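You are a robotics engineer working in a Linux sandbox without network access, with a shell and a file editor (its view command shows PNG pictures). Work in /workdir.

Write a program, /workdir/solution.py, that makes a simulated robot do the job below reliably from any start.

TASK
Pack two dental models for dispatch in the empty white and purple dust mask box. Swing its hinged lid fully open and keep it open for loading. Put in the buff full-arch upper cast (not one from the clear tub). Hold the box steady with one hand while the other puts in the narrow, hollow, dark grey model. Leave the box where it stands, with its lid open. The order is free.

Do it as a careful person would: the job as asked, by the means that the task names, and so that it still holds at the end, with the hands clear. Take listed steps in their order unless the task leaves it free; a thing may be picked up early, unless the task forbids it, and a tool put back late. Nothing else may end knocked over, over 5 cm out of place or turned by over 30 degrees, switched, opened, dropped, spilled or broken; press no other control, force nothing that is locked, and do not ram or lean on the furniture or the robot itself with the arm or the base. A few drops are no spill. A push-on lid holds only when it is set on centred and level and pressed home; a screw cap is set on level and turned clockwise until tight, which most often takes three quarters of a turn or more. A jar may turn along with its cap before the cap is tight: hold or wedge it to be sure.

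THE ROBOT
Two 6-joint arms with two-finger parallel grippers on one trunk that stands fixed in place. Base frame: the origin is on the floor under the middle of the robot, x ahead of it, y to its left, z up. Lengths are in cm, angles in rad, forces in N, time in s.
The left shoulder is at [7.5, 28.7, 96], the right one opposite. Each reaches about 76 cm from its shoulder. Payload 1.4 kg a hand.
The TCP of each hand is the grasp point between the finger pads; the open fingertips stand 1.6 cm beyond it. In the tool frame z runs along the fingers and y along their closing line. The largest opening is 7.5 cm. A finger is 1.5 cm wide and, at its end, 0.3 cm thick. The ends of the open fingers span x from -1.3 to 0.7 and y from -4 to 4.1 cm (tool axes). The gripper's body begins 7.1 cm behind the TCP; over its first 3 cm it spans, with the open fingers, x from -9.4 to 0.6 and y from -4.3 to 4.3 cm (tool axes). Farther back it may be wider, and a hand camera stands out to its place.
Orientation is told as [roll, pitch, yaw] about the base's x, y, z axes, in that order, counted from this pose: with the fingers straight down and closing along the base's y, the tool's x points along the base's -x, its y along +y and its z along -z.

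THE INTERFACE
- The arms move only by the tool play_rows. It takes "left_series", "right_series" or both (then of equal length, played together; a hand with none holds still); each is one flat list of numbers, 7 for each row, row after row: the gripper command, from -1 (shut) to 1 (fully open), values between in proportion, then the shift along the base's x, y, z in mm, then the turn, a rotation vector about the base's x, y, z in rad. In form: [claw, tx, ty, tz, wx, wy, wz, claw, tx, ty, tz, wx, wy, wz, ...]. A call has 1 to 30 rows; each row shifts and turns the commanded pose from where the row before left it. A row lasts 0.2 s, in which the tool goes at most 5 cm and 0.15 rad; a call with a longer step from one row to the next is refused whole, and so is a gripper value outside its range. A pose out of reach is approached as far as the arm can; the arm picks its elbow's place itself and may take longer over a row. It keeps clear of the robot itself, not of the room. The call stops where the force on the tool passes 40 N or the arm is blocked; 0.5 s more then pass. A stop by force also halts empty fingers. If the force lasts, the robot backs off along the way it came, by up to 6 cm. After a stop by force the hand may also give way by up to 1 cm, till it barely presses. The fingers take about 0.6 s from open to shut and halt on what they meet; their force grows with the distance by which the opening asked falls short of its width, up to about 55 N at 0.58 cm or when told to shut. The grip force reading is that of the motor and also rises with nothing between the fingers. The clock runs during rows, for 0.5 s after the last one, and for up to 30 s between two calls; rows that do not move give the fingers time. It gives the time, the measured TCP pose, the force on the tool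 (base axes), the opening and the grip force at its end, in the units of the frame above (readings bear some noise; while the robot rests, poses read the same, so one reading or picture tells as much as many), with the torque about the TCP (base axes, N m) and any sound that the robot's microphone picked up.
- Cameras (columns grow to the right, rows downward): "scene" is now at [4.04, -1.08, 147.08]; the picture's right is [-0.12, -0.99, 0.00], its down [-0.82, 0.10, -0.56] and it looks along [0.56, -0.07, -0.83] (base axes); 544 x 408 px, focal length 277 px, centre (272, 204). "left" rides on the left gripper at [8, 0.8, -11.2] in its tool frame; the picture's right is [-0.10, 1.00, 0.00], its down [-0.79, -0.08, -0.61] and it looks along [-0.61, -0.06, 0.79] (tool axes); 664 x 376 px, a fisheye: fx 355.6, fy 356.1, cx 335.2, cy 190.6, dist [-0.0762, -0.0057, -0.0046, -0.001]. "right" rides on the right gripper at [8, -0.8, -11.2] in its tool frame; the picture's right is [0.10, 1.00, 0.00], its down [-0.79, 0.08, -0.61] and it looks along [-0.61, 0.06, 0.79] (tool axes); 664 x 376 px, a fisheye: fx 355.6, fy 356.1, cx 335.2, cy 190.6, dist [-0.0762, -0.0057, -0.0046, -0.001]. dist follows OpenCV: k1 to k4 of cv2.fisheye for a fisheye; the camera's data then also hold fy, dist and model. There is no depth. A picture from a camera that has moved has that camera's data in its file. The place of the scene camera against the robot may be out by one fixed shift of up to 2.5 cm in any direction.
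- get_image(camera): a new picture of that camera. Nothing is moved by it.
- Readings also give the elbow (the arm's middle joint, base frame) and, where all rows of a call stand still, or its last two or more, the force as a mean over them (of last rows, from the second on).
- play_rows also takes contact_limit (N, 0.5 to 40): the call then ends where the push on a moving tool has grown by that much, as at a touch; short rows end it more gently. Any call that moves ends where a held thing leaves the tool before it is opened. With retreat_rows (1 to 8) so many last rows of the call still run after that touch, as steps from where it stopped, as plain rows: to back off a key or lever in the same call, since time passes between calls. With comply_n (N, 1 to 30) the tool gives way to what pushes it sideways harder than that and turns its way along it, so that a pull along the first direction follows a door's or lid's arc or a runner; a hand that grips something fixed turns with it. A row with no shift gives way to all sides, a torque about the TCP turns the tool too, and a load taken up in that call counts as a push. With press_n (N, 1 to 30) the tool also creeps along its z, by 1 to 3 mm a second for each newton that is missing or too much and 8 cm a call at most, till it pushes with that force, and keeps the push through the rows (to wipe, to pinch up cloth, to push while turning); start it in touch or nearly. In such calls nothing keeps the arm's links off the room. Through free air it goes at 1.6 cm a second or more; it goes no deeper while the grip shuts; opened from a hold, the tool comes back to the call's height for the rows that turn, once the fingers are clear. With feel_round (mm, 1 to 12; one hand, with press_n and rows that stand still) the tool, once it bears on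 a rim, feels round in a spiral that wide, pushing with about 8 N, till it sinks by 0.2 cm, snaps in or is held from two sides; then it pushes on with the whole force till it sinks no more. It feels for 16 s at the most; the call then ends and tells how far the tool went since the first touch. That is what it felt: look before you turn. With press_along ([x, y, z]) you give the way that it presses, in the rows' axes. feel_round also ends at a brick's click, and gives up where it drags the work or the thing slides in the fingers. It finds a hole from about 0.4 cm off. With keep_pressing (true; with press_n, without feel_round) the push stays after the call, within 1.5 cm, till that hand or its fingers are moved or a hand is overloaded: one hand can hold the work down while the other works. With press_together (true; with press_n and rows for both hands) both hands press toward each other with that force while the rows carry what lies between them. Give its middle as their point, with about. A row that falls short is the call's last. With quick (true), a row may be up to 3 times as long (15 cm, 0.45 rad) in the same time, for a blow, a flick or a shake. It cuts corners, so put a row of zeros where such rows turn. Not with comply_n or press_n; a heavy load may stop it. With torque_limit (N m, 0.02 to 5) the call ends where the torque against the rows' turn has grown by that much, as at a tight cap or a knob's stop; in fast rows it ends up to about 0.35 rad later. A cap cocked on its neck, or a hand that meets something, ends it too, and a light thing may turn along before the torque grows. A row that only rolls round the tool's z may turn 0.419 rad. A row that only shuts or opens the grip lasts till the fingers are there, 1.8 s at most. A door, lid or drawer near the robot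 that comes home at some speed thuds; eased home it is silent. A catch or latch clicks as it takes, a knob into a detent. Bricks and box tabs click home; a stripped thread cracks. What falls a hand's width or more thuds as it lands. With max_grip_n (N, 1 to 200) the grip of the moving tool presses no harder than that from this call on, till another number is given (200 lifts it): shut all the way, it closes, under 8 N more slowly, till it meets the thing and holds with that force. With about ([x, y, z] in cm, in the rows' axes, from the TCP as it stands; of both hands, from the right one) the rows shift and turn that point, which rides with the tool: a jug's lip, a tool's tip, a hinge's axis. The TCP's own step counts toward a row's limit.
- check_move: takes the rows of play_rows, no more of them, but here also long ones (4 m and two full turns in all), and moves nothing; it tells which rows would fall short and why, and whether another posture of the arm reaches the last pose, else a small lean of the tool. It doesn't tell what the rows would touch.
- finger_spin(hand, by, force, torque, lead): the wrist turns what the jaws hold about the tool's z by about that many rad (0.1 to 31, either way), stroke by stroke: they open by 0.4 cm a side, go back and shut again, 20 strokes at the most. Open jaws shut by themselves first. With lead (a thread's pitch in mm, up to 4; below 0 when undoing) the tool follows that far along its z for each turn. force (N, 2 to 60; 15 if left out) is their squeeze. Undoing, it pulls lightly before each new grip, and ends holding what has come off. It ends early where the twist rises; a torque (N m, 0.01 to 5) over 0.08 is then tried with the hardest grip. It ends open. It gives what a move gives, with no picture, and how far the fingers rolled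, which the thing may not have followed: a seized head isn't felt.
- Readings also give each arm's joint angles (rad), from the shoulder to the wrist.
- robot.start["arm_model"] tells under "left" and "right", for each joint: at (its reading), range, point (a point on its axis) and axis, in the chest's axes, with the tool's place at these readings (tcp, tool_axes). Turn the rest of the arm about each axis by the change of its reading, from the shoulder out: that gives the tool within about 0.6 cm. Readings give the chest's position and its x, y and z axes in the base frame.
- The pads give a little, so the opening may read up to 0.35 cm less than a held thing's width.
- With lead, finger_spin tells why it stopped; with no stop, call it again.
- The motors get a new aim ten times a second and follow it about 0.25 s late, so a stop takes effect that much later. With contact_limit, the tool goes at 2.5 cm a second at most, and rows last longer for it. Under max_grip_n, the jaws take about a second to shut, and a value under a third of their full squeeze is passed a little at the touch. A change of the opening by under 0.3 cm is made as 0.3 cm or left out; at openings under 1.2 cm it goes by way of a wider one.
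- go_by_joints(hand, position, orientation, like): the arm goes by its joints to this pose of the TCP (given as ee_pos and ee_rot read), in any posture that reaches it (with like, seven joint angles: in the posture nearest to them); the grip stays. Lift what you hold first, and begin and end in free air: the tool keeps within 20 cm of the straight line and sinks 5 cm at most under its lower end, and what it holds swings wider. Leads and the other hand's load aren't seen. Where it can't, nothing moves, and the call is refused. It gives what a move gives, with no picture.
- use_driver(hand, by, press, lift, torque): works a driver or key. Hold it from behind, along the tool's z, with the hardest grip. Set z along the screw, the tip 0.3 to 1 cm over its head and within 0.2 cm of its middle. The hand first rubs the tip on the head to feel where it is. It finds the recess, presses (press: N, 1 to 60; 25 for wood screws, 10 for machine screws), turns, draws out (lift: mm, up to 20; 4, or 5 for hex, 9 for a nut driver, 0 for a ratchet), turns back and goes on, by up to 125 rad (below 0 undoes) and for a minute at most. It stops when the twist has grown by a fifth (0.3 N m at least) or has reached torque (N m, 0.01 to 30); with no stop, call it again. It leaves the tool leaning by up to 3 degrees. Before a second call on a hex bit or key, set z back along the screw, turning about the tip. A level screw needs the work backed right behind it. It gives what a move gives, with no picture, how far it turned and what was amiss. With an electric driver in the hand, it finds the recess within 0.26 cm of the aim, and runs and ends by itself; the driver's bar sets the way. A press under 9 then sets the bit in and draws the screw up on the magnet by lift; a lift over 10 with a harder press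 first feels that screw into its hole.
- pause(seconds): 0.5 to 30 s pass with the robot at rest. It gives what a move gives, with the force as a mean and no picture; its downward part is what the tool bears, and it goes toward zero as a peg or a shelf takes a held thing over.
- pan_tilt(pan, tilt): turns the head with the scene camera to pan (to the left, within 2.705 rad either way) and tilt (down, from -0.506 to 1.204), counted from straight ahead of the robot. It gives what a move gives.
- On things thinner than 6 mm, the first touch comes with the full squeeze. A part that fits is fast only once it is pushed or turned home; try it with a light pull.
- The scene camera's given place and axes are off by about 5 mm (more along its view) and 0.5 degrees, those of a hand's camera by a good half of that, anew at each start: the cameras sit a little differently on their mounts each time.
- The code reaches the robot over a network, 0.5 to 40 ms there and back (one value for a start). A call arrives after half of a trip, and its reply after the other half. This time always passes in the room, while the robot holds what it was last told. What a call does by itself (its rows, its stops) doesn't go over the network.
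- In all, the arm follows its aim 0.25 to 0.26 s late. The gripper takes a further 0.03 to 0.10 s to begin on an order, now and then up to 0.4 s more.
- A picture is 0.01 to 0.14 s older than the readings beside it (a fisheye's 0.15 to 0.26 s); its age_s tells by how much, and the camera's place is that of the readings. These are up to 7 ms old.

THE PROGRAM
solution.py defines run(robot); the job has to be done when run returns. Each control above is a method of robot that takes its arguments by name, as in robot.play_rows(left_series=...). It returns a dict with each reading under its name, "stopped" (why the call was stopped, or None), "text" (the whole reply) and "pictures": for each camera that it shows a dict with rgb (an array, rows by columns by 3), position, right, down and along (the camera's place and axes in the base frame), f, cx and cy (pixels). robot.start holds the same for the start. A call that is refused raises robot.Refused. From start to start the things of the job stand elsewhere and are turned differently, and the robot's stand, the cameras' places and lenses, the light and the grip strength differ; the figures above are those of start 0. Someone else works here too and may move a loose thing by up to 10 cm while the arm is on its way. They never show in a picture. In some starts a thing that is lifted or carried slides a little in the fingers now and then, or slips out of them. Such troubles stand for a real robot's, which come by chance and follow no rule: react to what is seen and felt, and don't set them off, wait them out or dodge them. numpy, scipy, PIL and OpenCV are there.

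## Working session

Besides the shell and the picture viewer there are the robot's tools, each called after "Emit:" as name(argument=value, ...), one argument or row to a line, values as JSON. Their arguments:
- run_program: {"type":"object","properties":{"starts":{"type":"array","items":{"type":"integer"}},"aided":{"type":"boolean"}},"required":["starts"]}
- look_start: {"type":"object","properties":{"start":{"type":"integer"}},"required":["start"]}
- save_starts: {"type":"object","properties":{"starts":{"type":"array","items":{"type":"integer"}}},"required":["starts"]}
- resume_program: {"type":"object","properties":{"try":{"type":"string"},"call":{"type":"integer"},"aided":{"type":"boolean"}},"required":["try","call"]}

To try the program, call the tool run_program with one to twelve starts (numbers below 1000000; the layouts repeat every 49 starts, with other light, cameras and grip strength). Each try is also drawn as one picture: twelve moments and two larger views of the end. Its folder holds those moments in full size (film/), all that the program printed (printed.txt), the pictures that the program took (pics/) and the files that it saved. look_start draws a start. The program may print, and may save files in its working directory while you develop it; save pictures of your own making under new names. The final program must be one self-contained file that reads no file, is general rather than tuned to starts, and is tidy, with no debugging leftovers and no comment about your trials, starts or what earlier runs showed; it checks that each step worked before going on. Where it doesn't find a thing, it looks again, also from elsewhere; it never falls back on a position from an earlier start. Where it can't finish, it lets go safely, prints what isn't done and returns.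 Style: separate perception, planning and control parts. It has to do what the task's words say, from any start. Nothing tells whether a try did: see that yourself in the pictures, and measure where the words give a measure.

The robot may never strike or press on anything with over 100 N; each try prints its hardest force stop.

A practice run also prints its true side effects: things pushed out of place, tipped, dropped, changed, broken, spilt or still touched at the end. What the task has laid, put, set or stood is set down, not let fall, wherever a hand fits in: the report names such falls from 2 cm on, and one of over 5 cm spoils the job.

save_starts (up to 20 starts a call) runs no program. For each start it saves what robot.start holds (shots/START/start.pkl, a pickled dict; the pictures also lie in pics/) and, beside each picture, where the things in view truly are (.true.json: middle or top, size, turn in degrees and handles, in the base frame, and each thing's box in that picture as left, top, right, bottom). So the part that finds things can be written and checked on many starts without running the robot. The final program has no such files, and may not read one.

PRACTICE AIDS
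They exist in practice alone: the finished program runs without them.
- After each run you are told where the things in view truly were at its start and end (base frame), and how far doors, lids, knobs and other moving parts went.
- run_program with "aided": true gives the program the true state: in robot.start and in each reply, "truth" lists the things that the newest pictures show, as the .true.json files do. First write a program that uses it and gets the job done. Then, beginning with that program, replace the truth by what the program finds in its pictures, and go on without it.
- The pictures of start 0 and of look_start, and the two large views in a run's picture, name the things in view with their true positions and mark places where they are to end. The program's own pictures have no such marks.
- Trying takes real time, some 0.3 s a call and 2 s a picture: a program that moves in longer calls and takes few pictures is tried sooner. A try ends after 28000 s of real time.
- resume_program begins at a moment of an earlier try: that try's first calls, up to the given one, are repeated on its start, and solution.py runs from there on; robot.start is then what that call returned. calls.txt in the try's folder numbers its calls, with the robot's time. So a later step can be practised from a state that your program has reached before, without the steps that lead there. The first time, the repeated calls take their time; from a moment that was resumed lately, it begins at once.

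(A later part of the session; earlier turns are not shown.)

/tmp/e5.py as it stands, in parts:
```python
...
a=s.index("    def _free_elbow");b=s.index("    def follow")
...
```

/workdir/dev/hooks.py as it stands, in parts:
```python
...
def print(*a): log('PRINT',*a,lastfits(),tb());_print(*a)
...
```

View /workdir/v/b.png

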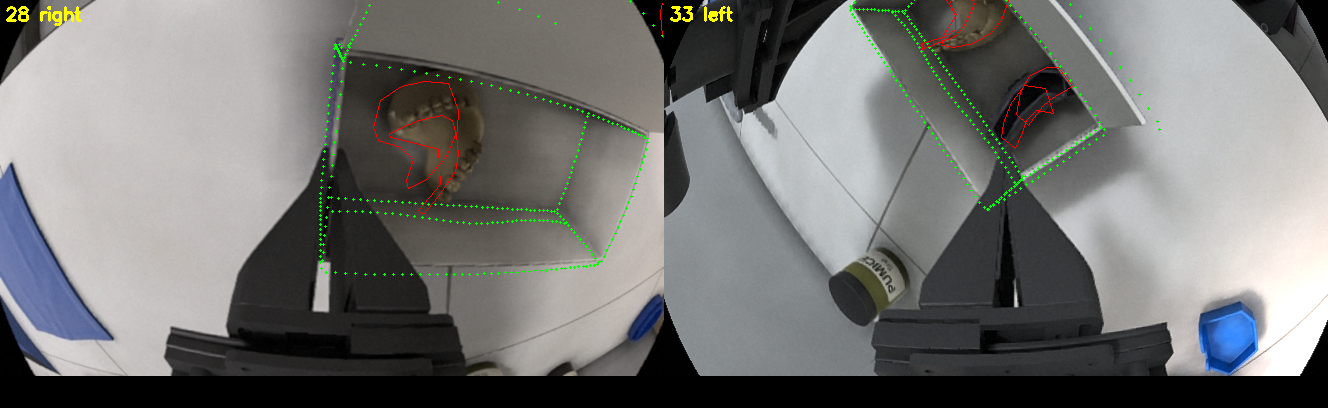

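Emit:
run_program(
  starts=[557001,562137,557766,328268,595965,915787,724881,195970,702715,441453,186146,677174],
)

```text
start 557001: the program ran to its end; ended at 397 s after 132 calls; force stops 0; side effects: none; picture: runs/044_start557001/film.png
truly, at the start (base frame, cm): dust mask box lid middle [58.1, 12.4, 80.9], turned to -0.0 degrees (shut 0.0, open 110.0); buff upper cast middle [45.0, -25.7, 75.4], turned -14.0 degrees; dust mask box middle [58.1, 12.4, 77.4], turned -65.0 degrees; hollow printed model middle [34.8, 13.9, 75.4], turned -11.0 degrees; small base former middle [49.2, 33.8, 75.6], turned -90.0 degrees; white cast scrap middle [54.2, 40.6, 76.7], turned -66.0 degrees; yellow cast scrap middle [59.5, 37.4, 77.8], turned -130.0 degrees; yellow cast scrap middle [57.8, 39.5, 77.4], turned -121.0 degrees; yellow upper cast middle [58.5, 38.3, 75.7], turned 33.0 degrees
truly, at the end (base frame, cm): dust mask box lid middle [63.2, 14.8, 85.1], turned to 110.0 degrees (shut 0.0, open 110.0); buff upper cast middle [58.2, 8.8, 75.8], turned 73.0 degrees; dust mask box middle [57.5, 12.3, 77.4], turned -67.0 degrees; hollow printed model middle [57.2, 16.6, 75.8], turned 29.0 degrees; handpiece middle [43.4, 59.8, 75.3], turned 53.0 degrees; collet ring middle [43.8, 59.4, 75.3], turned to 0.0 degrees (shut 0.0, open 60.0); microfibre cloth middle [50.2, -47.2, 74.3], its own corners [[37.8, -36.5, 74.3], [39.2, -58.8, 74.4], [61.9, -57.5, 74.3], [60.4, -35.2, 74.4]], 100% lying open; sponge middle [38.0, -75.0, 75.6]; small base former middle [49.2, 33.8, 75.6], turned -90.0 degrees; white cast scrap middle [54.2, 40.6, 76.7], turned -66.0 degrees
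truly, parts that move: dust mask box lid turns from 0 (shut) to 110 (open) degrees: -0 at the start, -0 to 110 on the way, 110 at the end; collet ring turns from 0 (shut) to 60 (open) degrees: 0 at the start, 0 to 0 on the way, 0 at the end
Setback: the dark model has been moved

start 562137: the program ran to its end; ended at 350 s after 119 calls; force stops 0; side effects: none; picture: runs/044_start562137/film.png
truly, at the start (base frame, cm): dust mask box lid middle [51.9, 1.9, 80.9], turned to -0.0 degrees (shut 0.0, open 110.0); buff upper cast middle [41.7, -13.8, 75.4], turned -1.0 degrees; dust mask box middle [51.9, 1.9, 77.4], turned -45.0 degrees; hollow printed model middle [39.6, 23.8, 75.4], turned 4.0 degrees; small base former middle [54.2, 28.7, 75.6], turned -90.0 degrees
truly, at the end (base frame, cm): dust mask box lid middle [56.8, 6.5, 85.1], turned to 110.0 degrees (shut 0.0, open 110.0); buff upper cast middle [54.8, 0.3, 75.8], turned -59.0 degrees; dust mask box middle [52.3, 2.1, 77.4], turned -46.0 degrees; hollow printed model middle [49.1, 5.1, 75.8], turned -112.0 degrees; fine bur middle [42.0, 61.5, 75.0], turned 54.0 degrees; handpiece middle [48.4, 54.8, 75.3], turned 53.0 degrees; collet ring middle [48.8, 54.4, 75.3], turned to 0.0 degrees (shut 0.0, open 60.0)
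truly, parts that move: dust mask box lid turns from 0 (shut) to 110 (open) degrees: -0 at the start, -0 to 110 on the way, 110 at the end; collet ring turns from 0 (shut) to 60 (open) degrees: 0 at the start, 0 to 0 on the way, 0 at the end

start 557766: the program ran to its end; ended at 339 s after 114 calls; force stops 0; side effects: none; picture: runs/044_start557766/film.png
truly, at the start (base frame, cm): dust mask box lid middle [55.3, -3.2, 80.9], turned to -0.0 degrees (shut 0.0, open 110.0); buff upper cast middle [53.8, -26.3, 75.4], turned -89.0 degrees; dust mask box middle [55.3, -3.2, 77.4], turned 69.0 degrees; hollow printed model middle [62.9, 19.2, 75.4], turned -81.0 degrees; small base former middle [54.2, 28.7, 75.6], turned -90.0 degrees; white cast scrap middle [59.2, 35.6, 76.7], turned -66.0 degrees
truly, at the end (base frame, cm): dust mask box lid middle [48.9, -0.5, 85.1], turned to 110.0 degrees (shut 0.0, open 110.0); buff upper cast middle [51.2, -6.6, 75.8], turned -105.0 degrees; dust mask box middle [54.6, -3.2, 77.4], turned 64.0 degrees; hollow printed model middle [58.1, -0.8, 75.8], turned 146.0 degrees; handpiece middle [48.4, 54.8, 75.3], turned 53.0 degrees; collet ring middle [48.8, 54.4, 75.3], turned to 0.0 degrees (shut 0.0, open 60.0)
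truly, parts that move: dust mask box lid turns from 0 (shut) to 110 (open) degrees: -0 at the start, -0 to 110 on the way, 110 at the end; collet ring turns from 0 (shut) to 60 (open) degrees: 0 at the start, 0 to 0 on the way, 0 at the end

start 328268: the program ran to its end; ended at 403 s after 124 calls; force stops 1, the hardest at 40 N; side effects: none; picture: runs/044_start328268/film.png
truly, at the start (base frame, cm): dust mask box lid middle [61.5, 0.2, 80.9], turned to -0.0 degrees (shut 0.0, open 110.0); buff upper cast middle [45.1, -9.2, 75.4], turned 40.0 degrees; dust mask box middle [61.5, 0.2, 77.4], turned 39.0 degrees; hollow printed model middle [41.4, 13.5, 75.4], turned 75.0 degrees; small base former middle [54.2, 28.7, 75.6], turned -90.0 degrees; white cast scrap middle [59.2, 35.6, 76.7], turned -66.0 degrees
truly, at the end (base frame, cm): dust mask box lid middle [57.6, 5.8, 85.1], turned to 110.0 degrees (shut 0.0, open 110.0); buff upper cast middle [59.4, 0.3, 75.8], turned 133.0 degrees; dust mask box middle [61.4, 0.8, 77.4], turned 37.0 degrees; hollow printed model middle [64.4, 3.1, 75.8], turned 68.0 degrees; handpiece middle [48.4, 54.8, 75.3], turned 53.0 degrees; collet ring middle [48.8, 54.4, 75.3], turned to 0.0 degrees (shut 0.0, open 60.0)
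truly, parts that move: dust mask box lid turns from 0 (shut) to 110 (open) degrees: -0 at the start, -0 to 110 on the way, 110 at the end; collet ring turns from 0 (shut) to 60 (open) degrees: 0 at the start, 0 to 0 on the way, 0 at the end
Setback: stopped in row 25 (right hand): the held thing left the tool; the commanded pose is now the measured one
Setback: stopped in row 1 (left hand): the force on the tool passed its limit at 40 N (the readings are from after the stop); the commanded pose is now the measured one

start 595965: the program ran to its end; ended at 353 s after 114 calls; force stops 0; side effects: none; picture: runs/044_start595965/film.png
truly, at the start (base frame, cm): dust mask box lid middle [59.8, 3.7, 80.9], turned to -0.0 degrees (shut 0.0, open 110.0); buff upper cast middle [34.1, -7.7, 75.4], turned -129.0 degrees; dust mask box middle [59.8, 3.7, 77.4], turned -131.0 degrees; hollow printed model middle [41.2, 5.5, 75.4], turned 76.0 degrees; small base former middle [49.2, 28.8, 75.6], turned -90.0 degrees; white cast scrap middle [54.2, 35.6, 76.7], turned -66.0 degrees; yellow cast scrap middle [57.7, 34.6, 77.4], turned -121.0 degrees; yellow cast scrap middle [59.5, 32.4, 77.8], turned -130.0 degrees; yellow upper cast middle [58.5, 33.3, 75.7], turned 33.0 degrees; blue impression tray middle [60.1, 37.2, 78.2], turned 139.0 degrees; yellow cast scrap middle [57.2, 39.4, 77.2], turned -146.0 degrees; yellow cast scrap middle [59.1, 39.5, 78.4], turned -157.0 degrees
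truly, at the end (base frame, cm): dust mask box lid middle [65.3, -1.3, 85.1], turned to 110.0 degrees (shut 0.0, open 110.0); buff upper cast middle [63.8, 4.6, 75.8], turned 175.0 degrees; dust mask box middle [61.0, 3.2, 77.4], turned -136.0 degrees; hollow printed model middle [58.3, -0.1, 75.8], turned 128.0 degrees; handpiece middle [43.4, 54.8, 75.3], turned 53.0 degrees; collet ring middle [43.8, 54.4, 75.3], turned to 0.0 degrees (shut 0.0, open 60.0); microfibre cloth middle [50.2, -52.2, 74.3], its own corners [[37.8, -41.4, 74.3], [39.3, -63.8, 74.4], [61.9, -62.5, 74.3], [60.4, -40.1, 74.4]], 100% lying open
truly, parts that move: dust mask box lid turns from 0 (shut) to 110 (open) degrees: -0 at the start, -0 to 110 on the way, 110 at the end; collet ring turns from 0 (shut) to 60 (open) degrees: 0 at the start, 0 to 0 on the way, 0 at the end

start 915787: the program ran to its end; ended at 380 s after 125 calls; force stops 0; side effects: none; picture: runs/044_start915787/film.png
truly, at the start (base frame, cm): dust mask box lid middle [57.8, -4.4, 80.9], turned to -0.0 degrees (shut 0.0, open 110.0); buff upper cast middle [60.4, -26.5, 75.4], turned -49.0 degrees; dust mask box middle [57.8, -4.4, 77.4], turned -176.0 degrees; hollow printed model middle [49.8, 10.4, 75.4], turned -130.0 degrees
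truly, at the end (base frame, cm): dust mask box lid middle [58.3, -10.5, 85.1], turned to 110.0 degrees (shut 0.0, open 110.0); buff upper cast middle [55.6, -4.9, 75.8], turned 165.0 degrees; dust mask box middle [57.8, -4.2, 77.4], turned -176.0 degrees; hollow printed model middle [62.5, -4.6, 75.8], turned -142.0 degrees
truly, parts that move: dust mask box lid turns from 0 (shut) to 110 (open) degrees: -0 at the start, -0 to 110 on the way, 110 at the end; collet ring turns from 0 (shut) to 60 (open) degrees: 0 at the start, 0 to 0 on the way, 0 at the end

start 724881: the program ran to its end; ended at 394 s after 122 calls; force stops 0; side effects: none; picture: runs/044_start724881/film.png
truly, at the start (base frame, cm): dust mask box lid middle [65.4, 2.3, 80.9], turned to -0.0 degrees (shut 0.0, open 110.0); buff upper cast middle [53.3, -30.1, 75.4], turned 29.0 degrees; dust mask box middle [65.4, 2.3, 77.4], turned 66.0 degrees; hollow printed model middle [55.5, 18.1, 75.4], turned -172.0 degrees; small base former middle [59.2, 28.7, 75.6], turned -90.0 degrees
truly, at the end (base frame, cm): dust mask box lid middle [59.5, 5.2, 85.1], turned to 110.0 degrees (shut 0.0, open 110.0); buff upper cast middle [64.1, 0.2, 75.8], turned 85.0 degrees; dust mask box middle [65.0, 2.1, 77.4], turned 61.0 degrees; hollow printed model middle [66.8, 6.0, 75.8], turned -103.0 degrees
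truly, parts that move: dust mask box lid turns from 0 (shut) to 110 (open) degrees: -0 at the start, -0 to 110 on the way, 110 at the end; collet ring turns from 0 (shut) to 60 (open) degrees: 0 at the start, 0 to 0 on the way, 0 at the end

start 195970: the program ran to its end; ended at 364 s after 123 calls; force stops 0; side effects: none; picture: runs/044_start195970/film.png
truly, at the start (base frame, cm): dust mask box lid middle [64.0, -4.4, 80.9], turned to -0.0 degrees (shut 0.0, open 110.0); buff upper cast middle [47.3, -26.5, 75.4], turned -153.0 degrees; dust mask box middle [64.0, -4.4, 77.4], turned 121.0 degrees; hollow printed model middle [52.2, 11.8, 75.4], turned -169.0 degrees; small base former middle [54.2, 28.7, 75.6], turned -90.0 degrees
truly, at the end (base frame, cm): dust mask box lid middle [58.8, -7.8, 85.1], turned to 110.0 degrees (shut 0.0, open 110.0); buff upper cast middle [62.9, -2.7, 75.8], turned -114.0 degrees; dust mask box middle [63.9, -4.2, 77.4], turned 125.0 degrees; hollow printed model middle [59.9, -0.8, 76.8], turned -115.0 degrees; handpiece middle [48.4, 54.8, 75.3], turned 53.0 degrees; collet ring middle [48.8, 54.4, 75.3], turned to 0.0 degrees (shut 0.0, open 60.0)
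truly, parts that move: dust mask box lid turns from 0 (shut) to 110 (open) degrees: -0 at the start, -0 to 110 on the way, 110 at the end; collet ring turns from 0 (shut) to 60 (open) degrees: 0 at the start, 0 to 0 on the way, 0 at the end

start 702715: the program ran to its end; ended at 374 s after 120 calls; force stops 0; side effects: none; picture: runs/044_start702715/film.png
truly, at the start (base frame, cm): dust mask box lid middle [61.0, -2.7, 80.9], turned to -0.0 degrees (shut 0.0, open 110.0); buff upper cast middle [51.6, -27.2, 75.4], turned -168.0 degrees; dust mask box middle [61.0, -2.7, 77.4], turned 87.0 degrees; hollow printed model middle [37.7, 13.6, 75.4], turned 41.0 degrees; small base former middle [54.2, 28.7, 75.6], turned -90.0 degrees
truly, at the end (base frame, cm): dust mask box lid middle [54.3, -2.5, 85.1], turned to 110.0 degrees (shut 0.0, open 110.0); buff upper cast middle [59.8, -6.3, 75.8], turned 77.0 degrees; dust mask box middle [60.6, -2.8, 77.4], turned 87.0 degrees; hollow printed model middle [61.2, -1.0, 75.8], turned 53.0 degrees; handpiece middle [48.4, 54.8, 75.3], turned 53.0 degrees; collet ring middle [48.8, 54.4, 75.3], turned to 0.0 degrees (shut 0.0, open 60.0)
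truly, parts that move: dust mask box lid turns from 0 (shut) to 110 (open) degrees: -0 at the start, -0 to 110 on the way, 110 at the end; collet ring turns from 0 (shut) to 60 (open) degrees: 0 at the start, 0 to 0 on the way, 0 at the end

start 441453: the program ran to its end; ended at 430 s after 139 calls; force stops 0; side effects: none; picture: runs/044_start441453/film.png
truly, at the start (base frame, cm): dust mask box lid middle [62.9, -4.1, 80.9], turned to -0.0 degrees (shut 0.0, open 110.0); buff upper cast middle [44.8, -15.9, 75.4], turned -65.0 degrees; dust mask box middle [62.9, -4.1, 77.4], turned 33.0 degrees; hollow printed model middle [42.4, 9.5, 75.4], turned -120.0 degrees; small base former middle [54.2, 23.7, 75.6], turned -90.0 degrees
truly, at the end (base frame, cm): dust mask box lid middle [59.7, 1.6, 85.1], turned to 110.0 degrees (shut 0.0, open 110.0); buff upper cast middle [61.6, -4.9, 75.8], turned 171.0 degrees; dust mask box middle [63.3, -3.6, 77.4], turned 35.0 degrees; hollow printed model middle [67.4, -0.3, 75.8], turned 8.0 degrees; handpiece middle [48.4, 49.8, 75.3], turned 53.0 degrees; collet ring middle [48.8, 49.4, 75.3], turned to 0.0 degrees (shut 0.0, open 60.0)
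truly, parts that move: dust mask box lid turns from 0 (shut) to 110 (open) degrees: -0 at the start, -0 to 110 on the way, 110 at the end; collet ring turns from 0 (shut) to 60 (open) degrees: 0 at the start, 0 to 0 on the way, 0 at the end
Setback: stopped in row 6 (right hand): the held thing left the tool; the commanded pose is now the measured one

start 186146: the program ran to its end; ended at 336 s after 115 calls; force stops 0; side effects: none; picture: runs/044_start186146/film.png
truly, at the start (base frame, cm): dust mask box lid middle [62.3, -8.1, 80.9], turned to -0.0 degrees (shut 0.0, open 110.0); buff upper cast middle [41.4, -36.5, 75.4], turned 129.0 degrees; dust mask box middle [62.3, -8.1, 77.4], turned -111.0 degrees; hollow printed model middle [44.6, 7.6, 75.4], turned 99.0 degrees; small base former middle [54.2, 23.7, 75.6], turned -90.0 degrees
truly, at the end (base frame, cm): dust mask box lid middle [67.4, -10.2, 85.1], turned to 110.0 degrees (shut 0.0, open 110.0); buff upper cast middle [61.2, -10.8, 75.8], turned 67.0 degrees; dust mask box middle [61.4, -8.7, 77.4], turned -104.0 degrees; hollow printed model middle [62.4, -5.9, 75.8], turned 56.0 degrees; handpiece middle [48.4, 49.8, 75.3], turned 53.0 degrees; collet ring middle [48.8, 49.4, 75.3], turned to 0.0 degrees (shut 0.0, open 60.0)
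truly, parts that move: dust mask box lid turns from 0 (shut) to 110 (open) degrees: -0 at the start, -0 to 110 on the way, 110 at the end; collet ring turns from 0 (shut) to 60 (open) degrees: 0 at the start, 0 to 0 on the way, 0 at the end

start 677174: the program ran to its end; ended at 392 s after 128 calls; force stops 0; side effects: none; picture: runs/044_start677174/film.png
truly, at the start (base frame, cm): dust mask box lid middle [61.5, -0.4, 80.9], turned to -0.0 degrees (shut 0.0, open 110.0); buff upper cast middle [53.6, -19.8, 75.4], turned 71.0 degrees; dust mask box middle [61.5, -0.4, 77.4], turned 155.0 degrees; hollow printed model middle [42.9, 14.6, 75.4], turned -127.0 degrees; small base former middle [59.2, 23.7, 75.6], turned -90.0 degrees
truly, at the end (base frame, cm): dust mask box lid middle [58.7, -7.1, 85.1], turned to 110.0 degrees (shut 0.0, open 110.0); buff upper cast middle [58.1, 0.0, 75.8], turned 134.0 degrees; dust mask box middle [61.3, -1.4, 77.4], turned 155.0 degrees; hollow printed model middle [65.1, -1.9, 75.8], turned -133.0 degrees; handpiece middle [53.4, 49.8, 75.3], turned 53.0 degrees; collet ring middle [53.8, 49.4, 75.3], turned to 0.0 degrees (shut 0.0, open 60.0)
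truly, parts that move: dust mask box lid turns from 0 (shut) to 110 (open) degrees: -0 at the start, -0 to 110 on the way, 110 at the end; collet ring turns from 0 (shut) to 60 (open) degrees: 0 at the start, 0 to 0 on the way, 0 at the end
```

```bash
cd /workdir; md5sum solution.py runs/044_start328268/solution.py; python - <<'EOF'
import numpy as np
R={557001:((58.1,12.4,-65),(57.5,12.3,-67),(58.2,8.8),(57.2,16.6)),562137:((51.9,1.9,-45),(52.3,2.1,-46),(54.8,.3),(49.1,5.1)),557766:((55.3,-3.2,69),(54.6,-3.2,64),(51.2,-6.6),(58.1,-.8)),328268:((61.5,.2,39),(61.4,.8,37),(59.4,.3),(64.4,3.1)),595965:((59.8,3.7,-131),(61,3.2,-136),(63.8,4.6),(58.3,-.1)),915787:((57.8,-4.4,-176),(57.8,-4.2,-176),(55.6,-4.9),(62.5,-4.6)),724881:((65.4,2.3,66),(65,2.1,61),(64.1,.2),(66.8,6)),195970:((64,-4.4,121),(63.9,-4.2,125),(62.9,-2.7),(59.9,-.8)),702715:((61,-2.7,87),(60.6,-2.8,87),(59.8,-6.3),(61.2,-1)),441453:((62.9,-4.1,33),(63.3,-3.6,35),(61.6,-4.9),(67.4,-.3)),186146:((62.3,-8.1,-111),(61.4,-8.7,-104),(61.2,-10.8),(62.4,-5.9)),677174:((61.5,-.4,155),(61.3,-1.4,155),(58.1,0),(65.1,-1.9))}
for s,(a,b,*T) in R.items():
    L=[(complex(*t)-complex(*b[:2]))*np.exp(-1j*np.radians(b[2])) for t in T]
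    print(s,f"box {np.hypot(a[0]-b[0],a[1]-b[1]):.1f}cm {abs(a[2]-b[2])}deg",[f"{z.real:.1f},{z.imag:.1f}" for z in L],all(abs(z.real)<8 and abs(z.imag)<3.5 for z in L))
EOF
ls runs/044_start328268/pics/*.png | xargs -n1 basename | tail -9 | tr '\n' ' '; tail -24 runs/044_start328268/calls.txt | tr '\n' ';'; ls runs/044_start328268/film | tr '\n' ' '
python - <<'EOF'
import glob,cv2,numpy as np
I=[]
for d in sorted(glob.glob('/workdir/runs/044_*')):
    P=sorted(glob.glob(d+'/pics/*.png'));f=P[-3]
    im=cv2.resize(cv2.convertScaleAbs(cv2.imread(f),alpha=1.35),(498,282));cv2.putText(im,d[-6:]+' '+f.split('/')[-1][:-4],(45,18),0,.55,(0,255,255),2);I.append(im)
cv2.imwrite('/workdir/v/c.png',np.vstack([np.hstack(I[i:i+3]) for i in range(0,12,3)]))
EOF
```

```text
973597fb4bc3ae88d260ef9761386b20  solution.py
973597fb4bc3ae88d260ef9761386b20  runs/044_start328268/solution.py
557001 box 0.6cm 2deg ['3.5,-0.7', '-4.1,1.4'] True
562137 box 0.4cm 1deg ['3.0,0.5', '-4.4,-0.2'] True
557766 box 0.7cm 5deg ['-4.5,1.6', '3.7,-2.1'] True
328268 box 0.6cm 2deg ['-1.9,0.8', '3.8,0.0'] True
595965 box 1.3cm 5deg ['-3.0,0.9', '4.2,0.5'] True
915787 box 0.2cm 0deg ['2.2,0.5', '-4.7,0.7'] True
724881 box 0.4cm 5deg ['-2.1,-0.1', '4.3,0.3'] True
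195970 box 0.2cm 4deg ['1.8,-0.0', '5.1,1.3'] True
702715 box 0.4cm 0deg ['-3.5,0.6', '1.8,-0.5'] True
441453 box 0.6cm 2deg ['-2.1,-0.1', '5.3,0.4'] True
186146 box 1.1cm 7deg ['2.1,0.3', '-3.0,0.3'] True
677174 box 1.0cm 0deg ['3.5,0.1', '-3.7,-1.2'] True
096_left.png 108_scene.png 112_left.png 115_left.png 125_right.png 135_left.png 146_left.png 150_left.png 154_scene.png 101 354.9 s play_rows;102 355.8 s play_rows;103 356.7 s play_rows;104 357.8 s play_rows;105 359.7 s play_rows;106 364.7 s play_rows;107 364.7 s get_image;108 366.1 s play_rows;109 367.4 s play_rows;110 368.5 s play_rows;111 369.9 s play_rows;112 371.2 s play_rows;113 372.3 s play_rows;114 373.5 s play_rows;115 376.0 s play_rows;116 379.9 s play_rows;117 379.9 s get_image;118 381.2 s play_rows;119 382.9 s play_rows;120 390.5 s play_rows;121 390.5 s get_image;122 397.0 s play_rows;123 402.6 s play_rows;124 402.6 s get_image;00_0s.png 01_19s.png 02_44s.png 03_72s.png 04_92s.png 05_115s.png 06_154s.png 07_198s.png 08_223s.png 09_288s.png 10_355s.png 11_403s.png 
```

View /workdir/v/c.png

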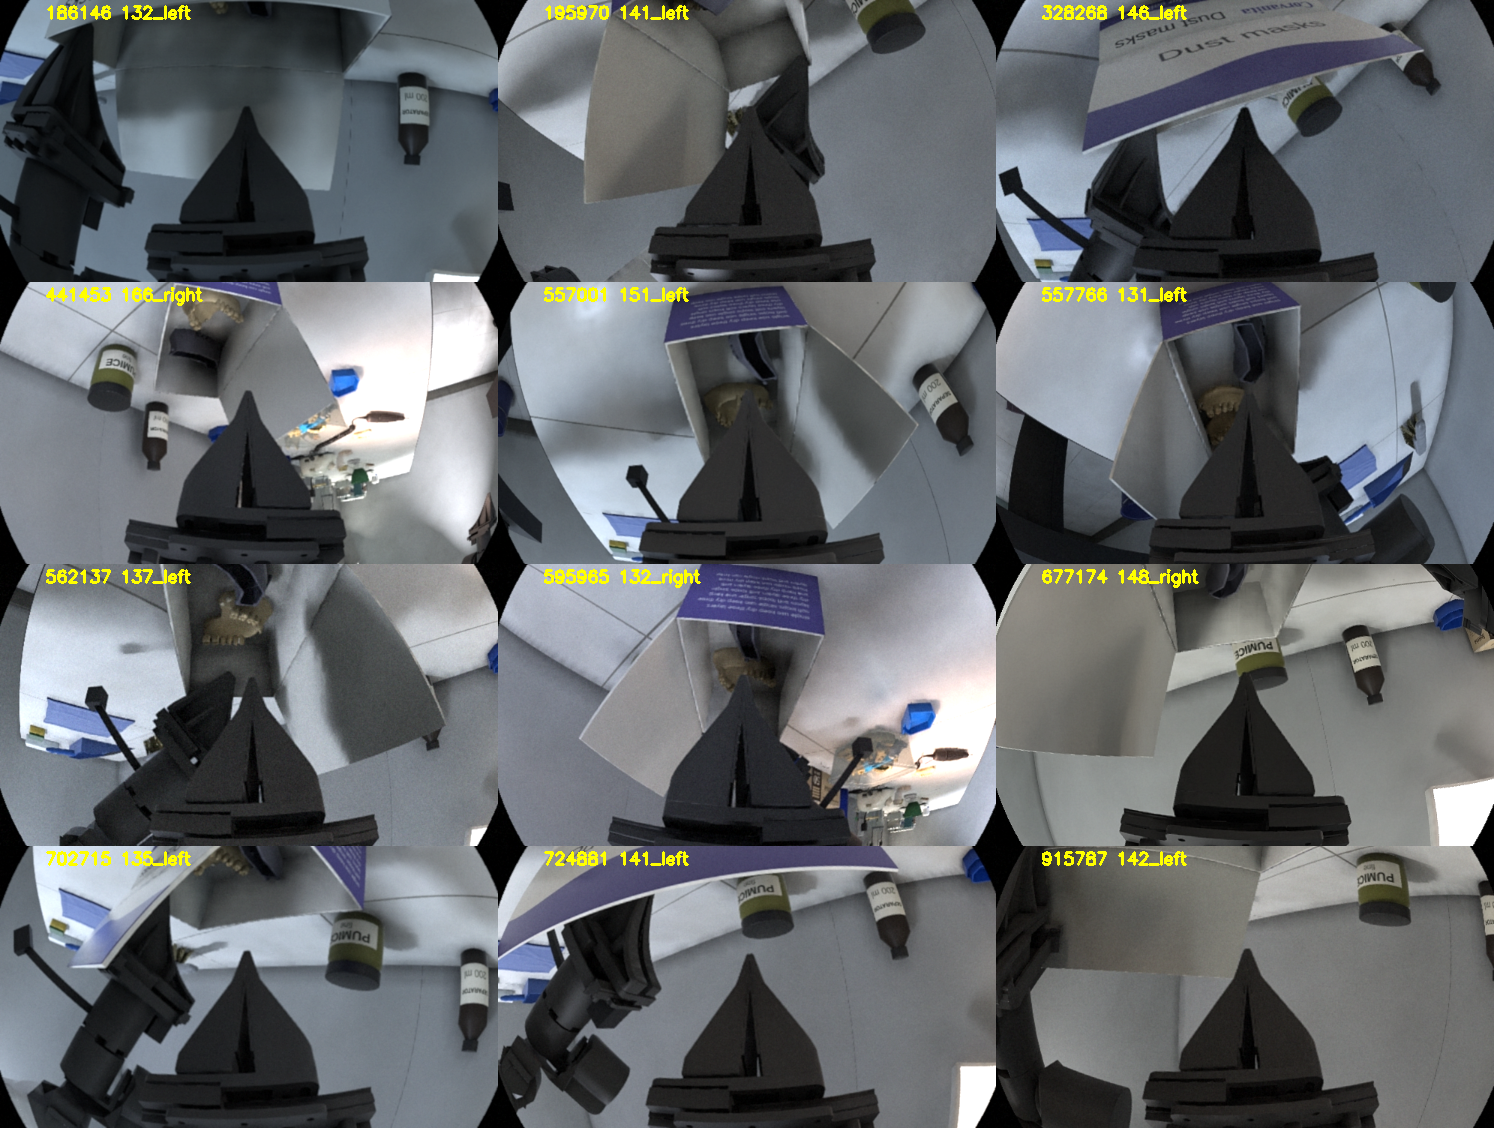

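```bash
cd /workdir && python - <<'EOF'
import glob,cv2,numpy as np
I=[]
for d in sorted(glob.glob('/workdir/runs/044_*')):
    P=sorted(glob.glob(d+'/pics/*.png'));f=P[-5]
    im=cv2.resize(cv2.convertScaleAbs(cv2.imread(f),alpha=1.35),(498,282));cv2.putText(im,d[-6:]+' '+f.split('/')[-1][:-4],(45,18),0,.55,(0,255,255),2);I.append(im)
cv2.imwrite('/workdir/v/c.png',np.vstack([np.hstack(I[i:i+3]) for i in range(0,12,3)]))
EOF
md5sum solution.py; grep -n "open(\|pickle\|truth\|^import\|^from" solution.py
```

```text
973597fb4bc3ae88d260ef9761386b20  solution.py
10:from dataclasses import dataclass, replace
11:from functools import cached_property, lru_cache, partial
13:import cv2
14:import numpy as np
15:from scipy import ndimage
16:from scipy.linalg import block_diag
17:from scipy.spatial import ConvexHull
18:from scipy.spatial.transform import Rotation
```

View /workdir/v/c.png

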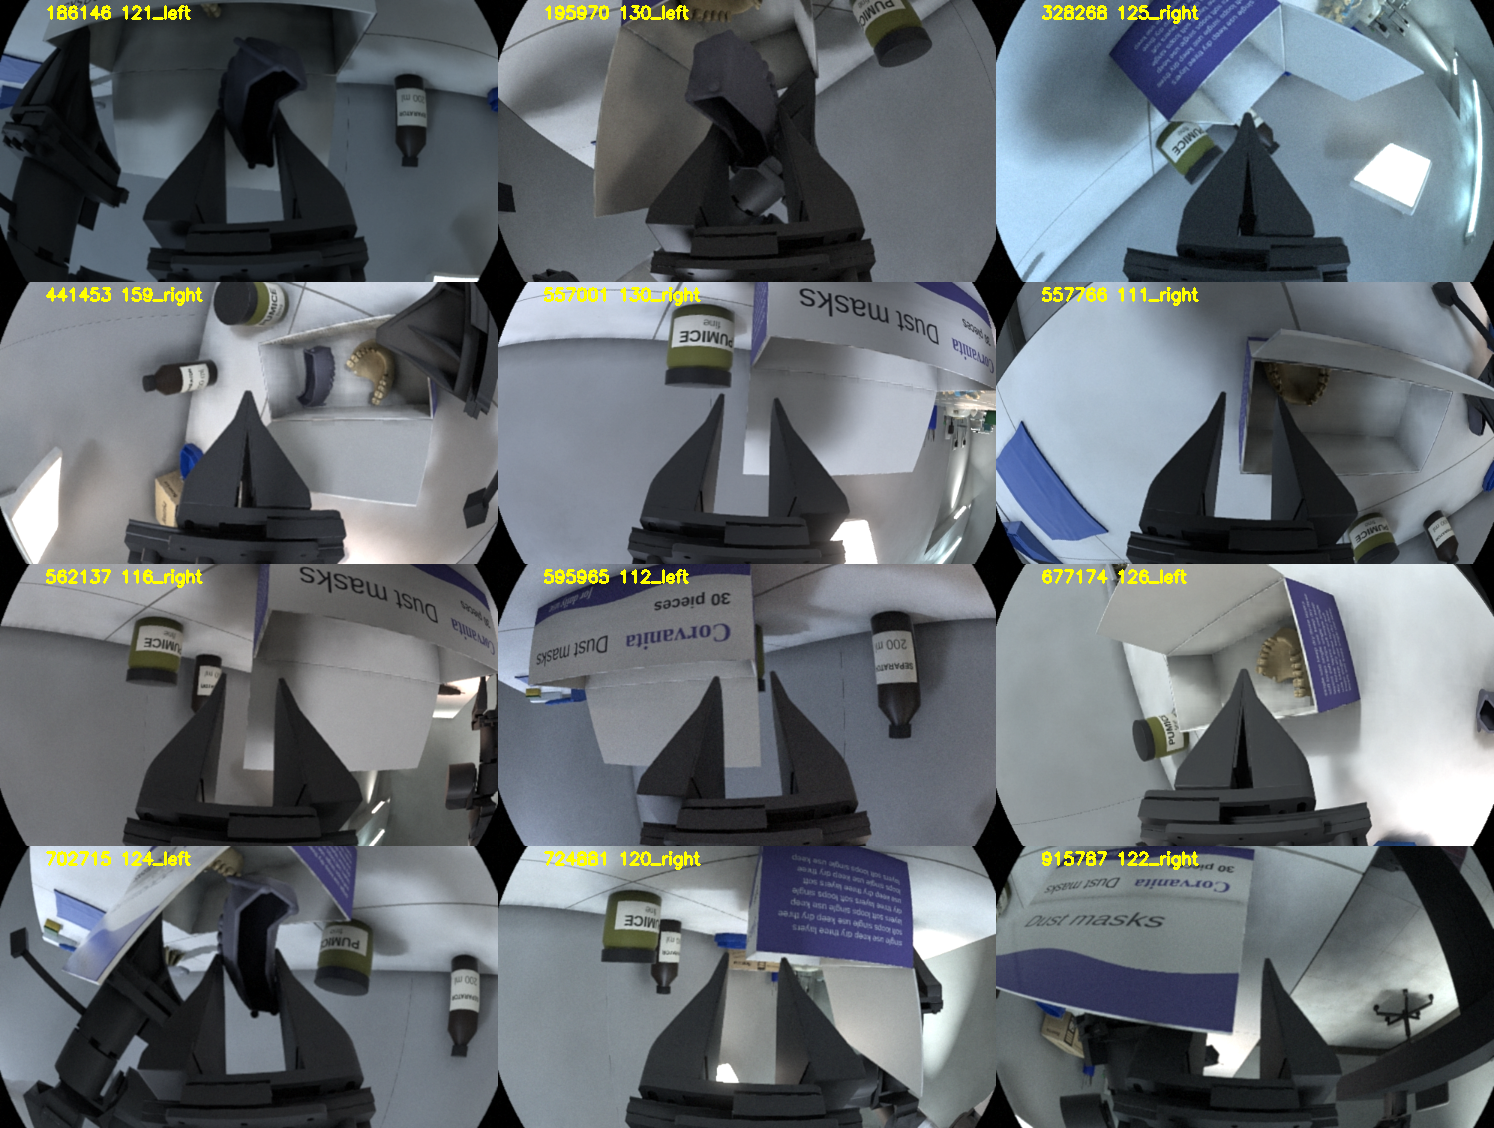

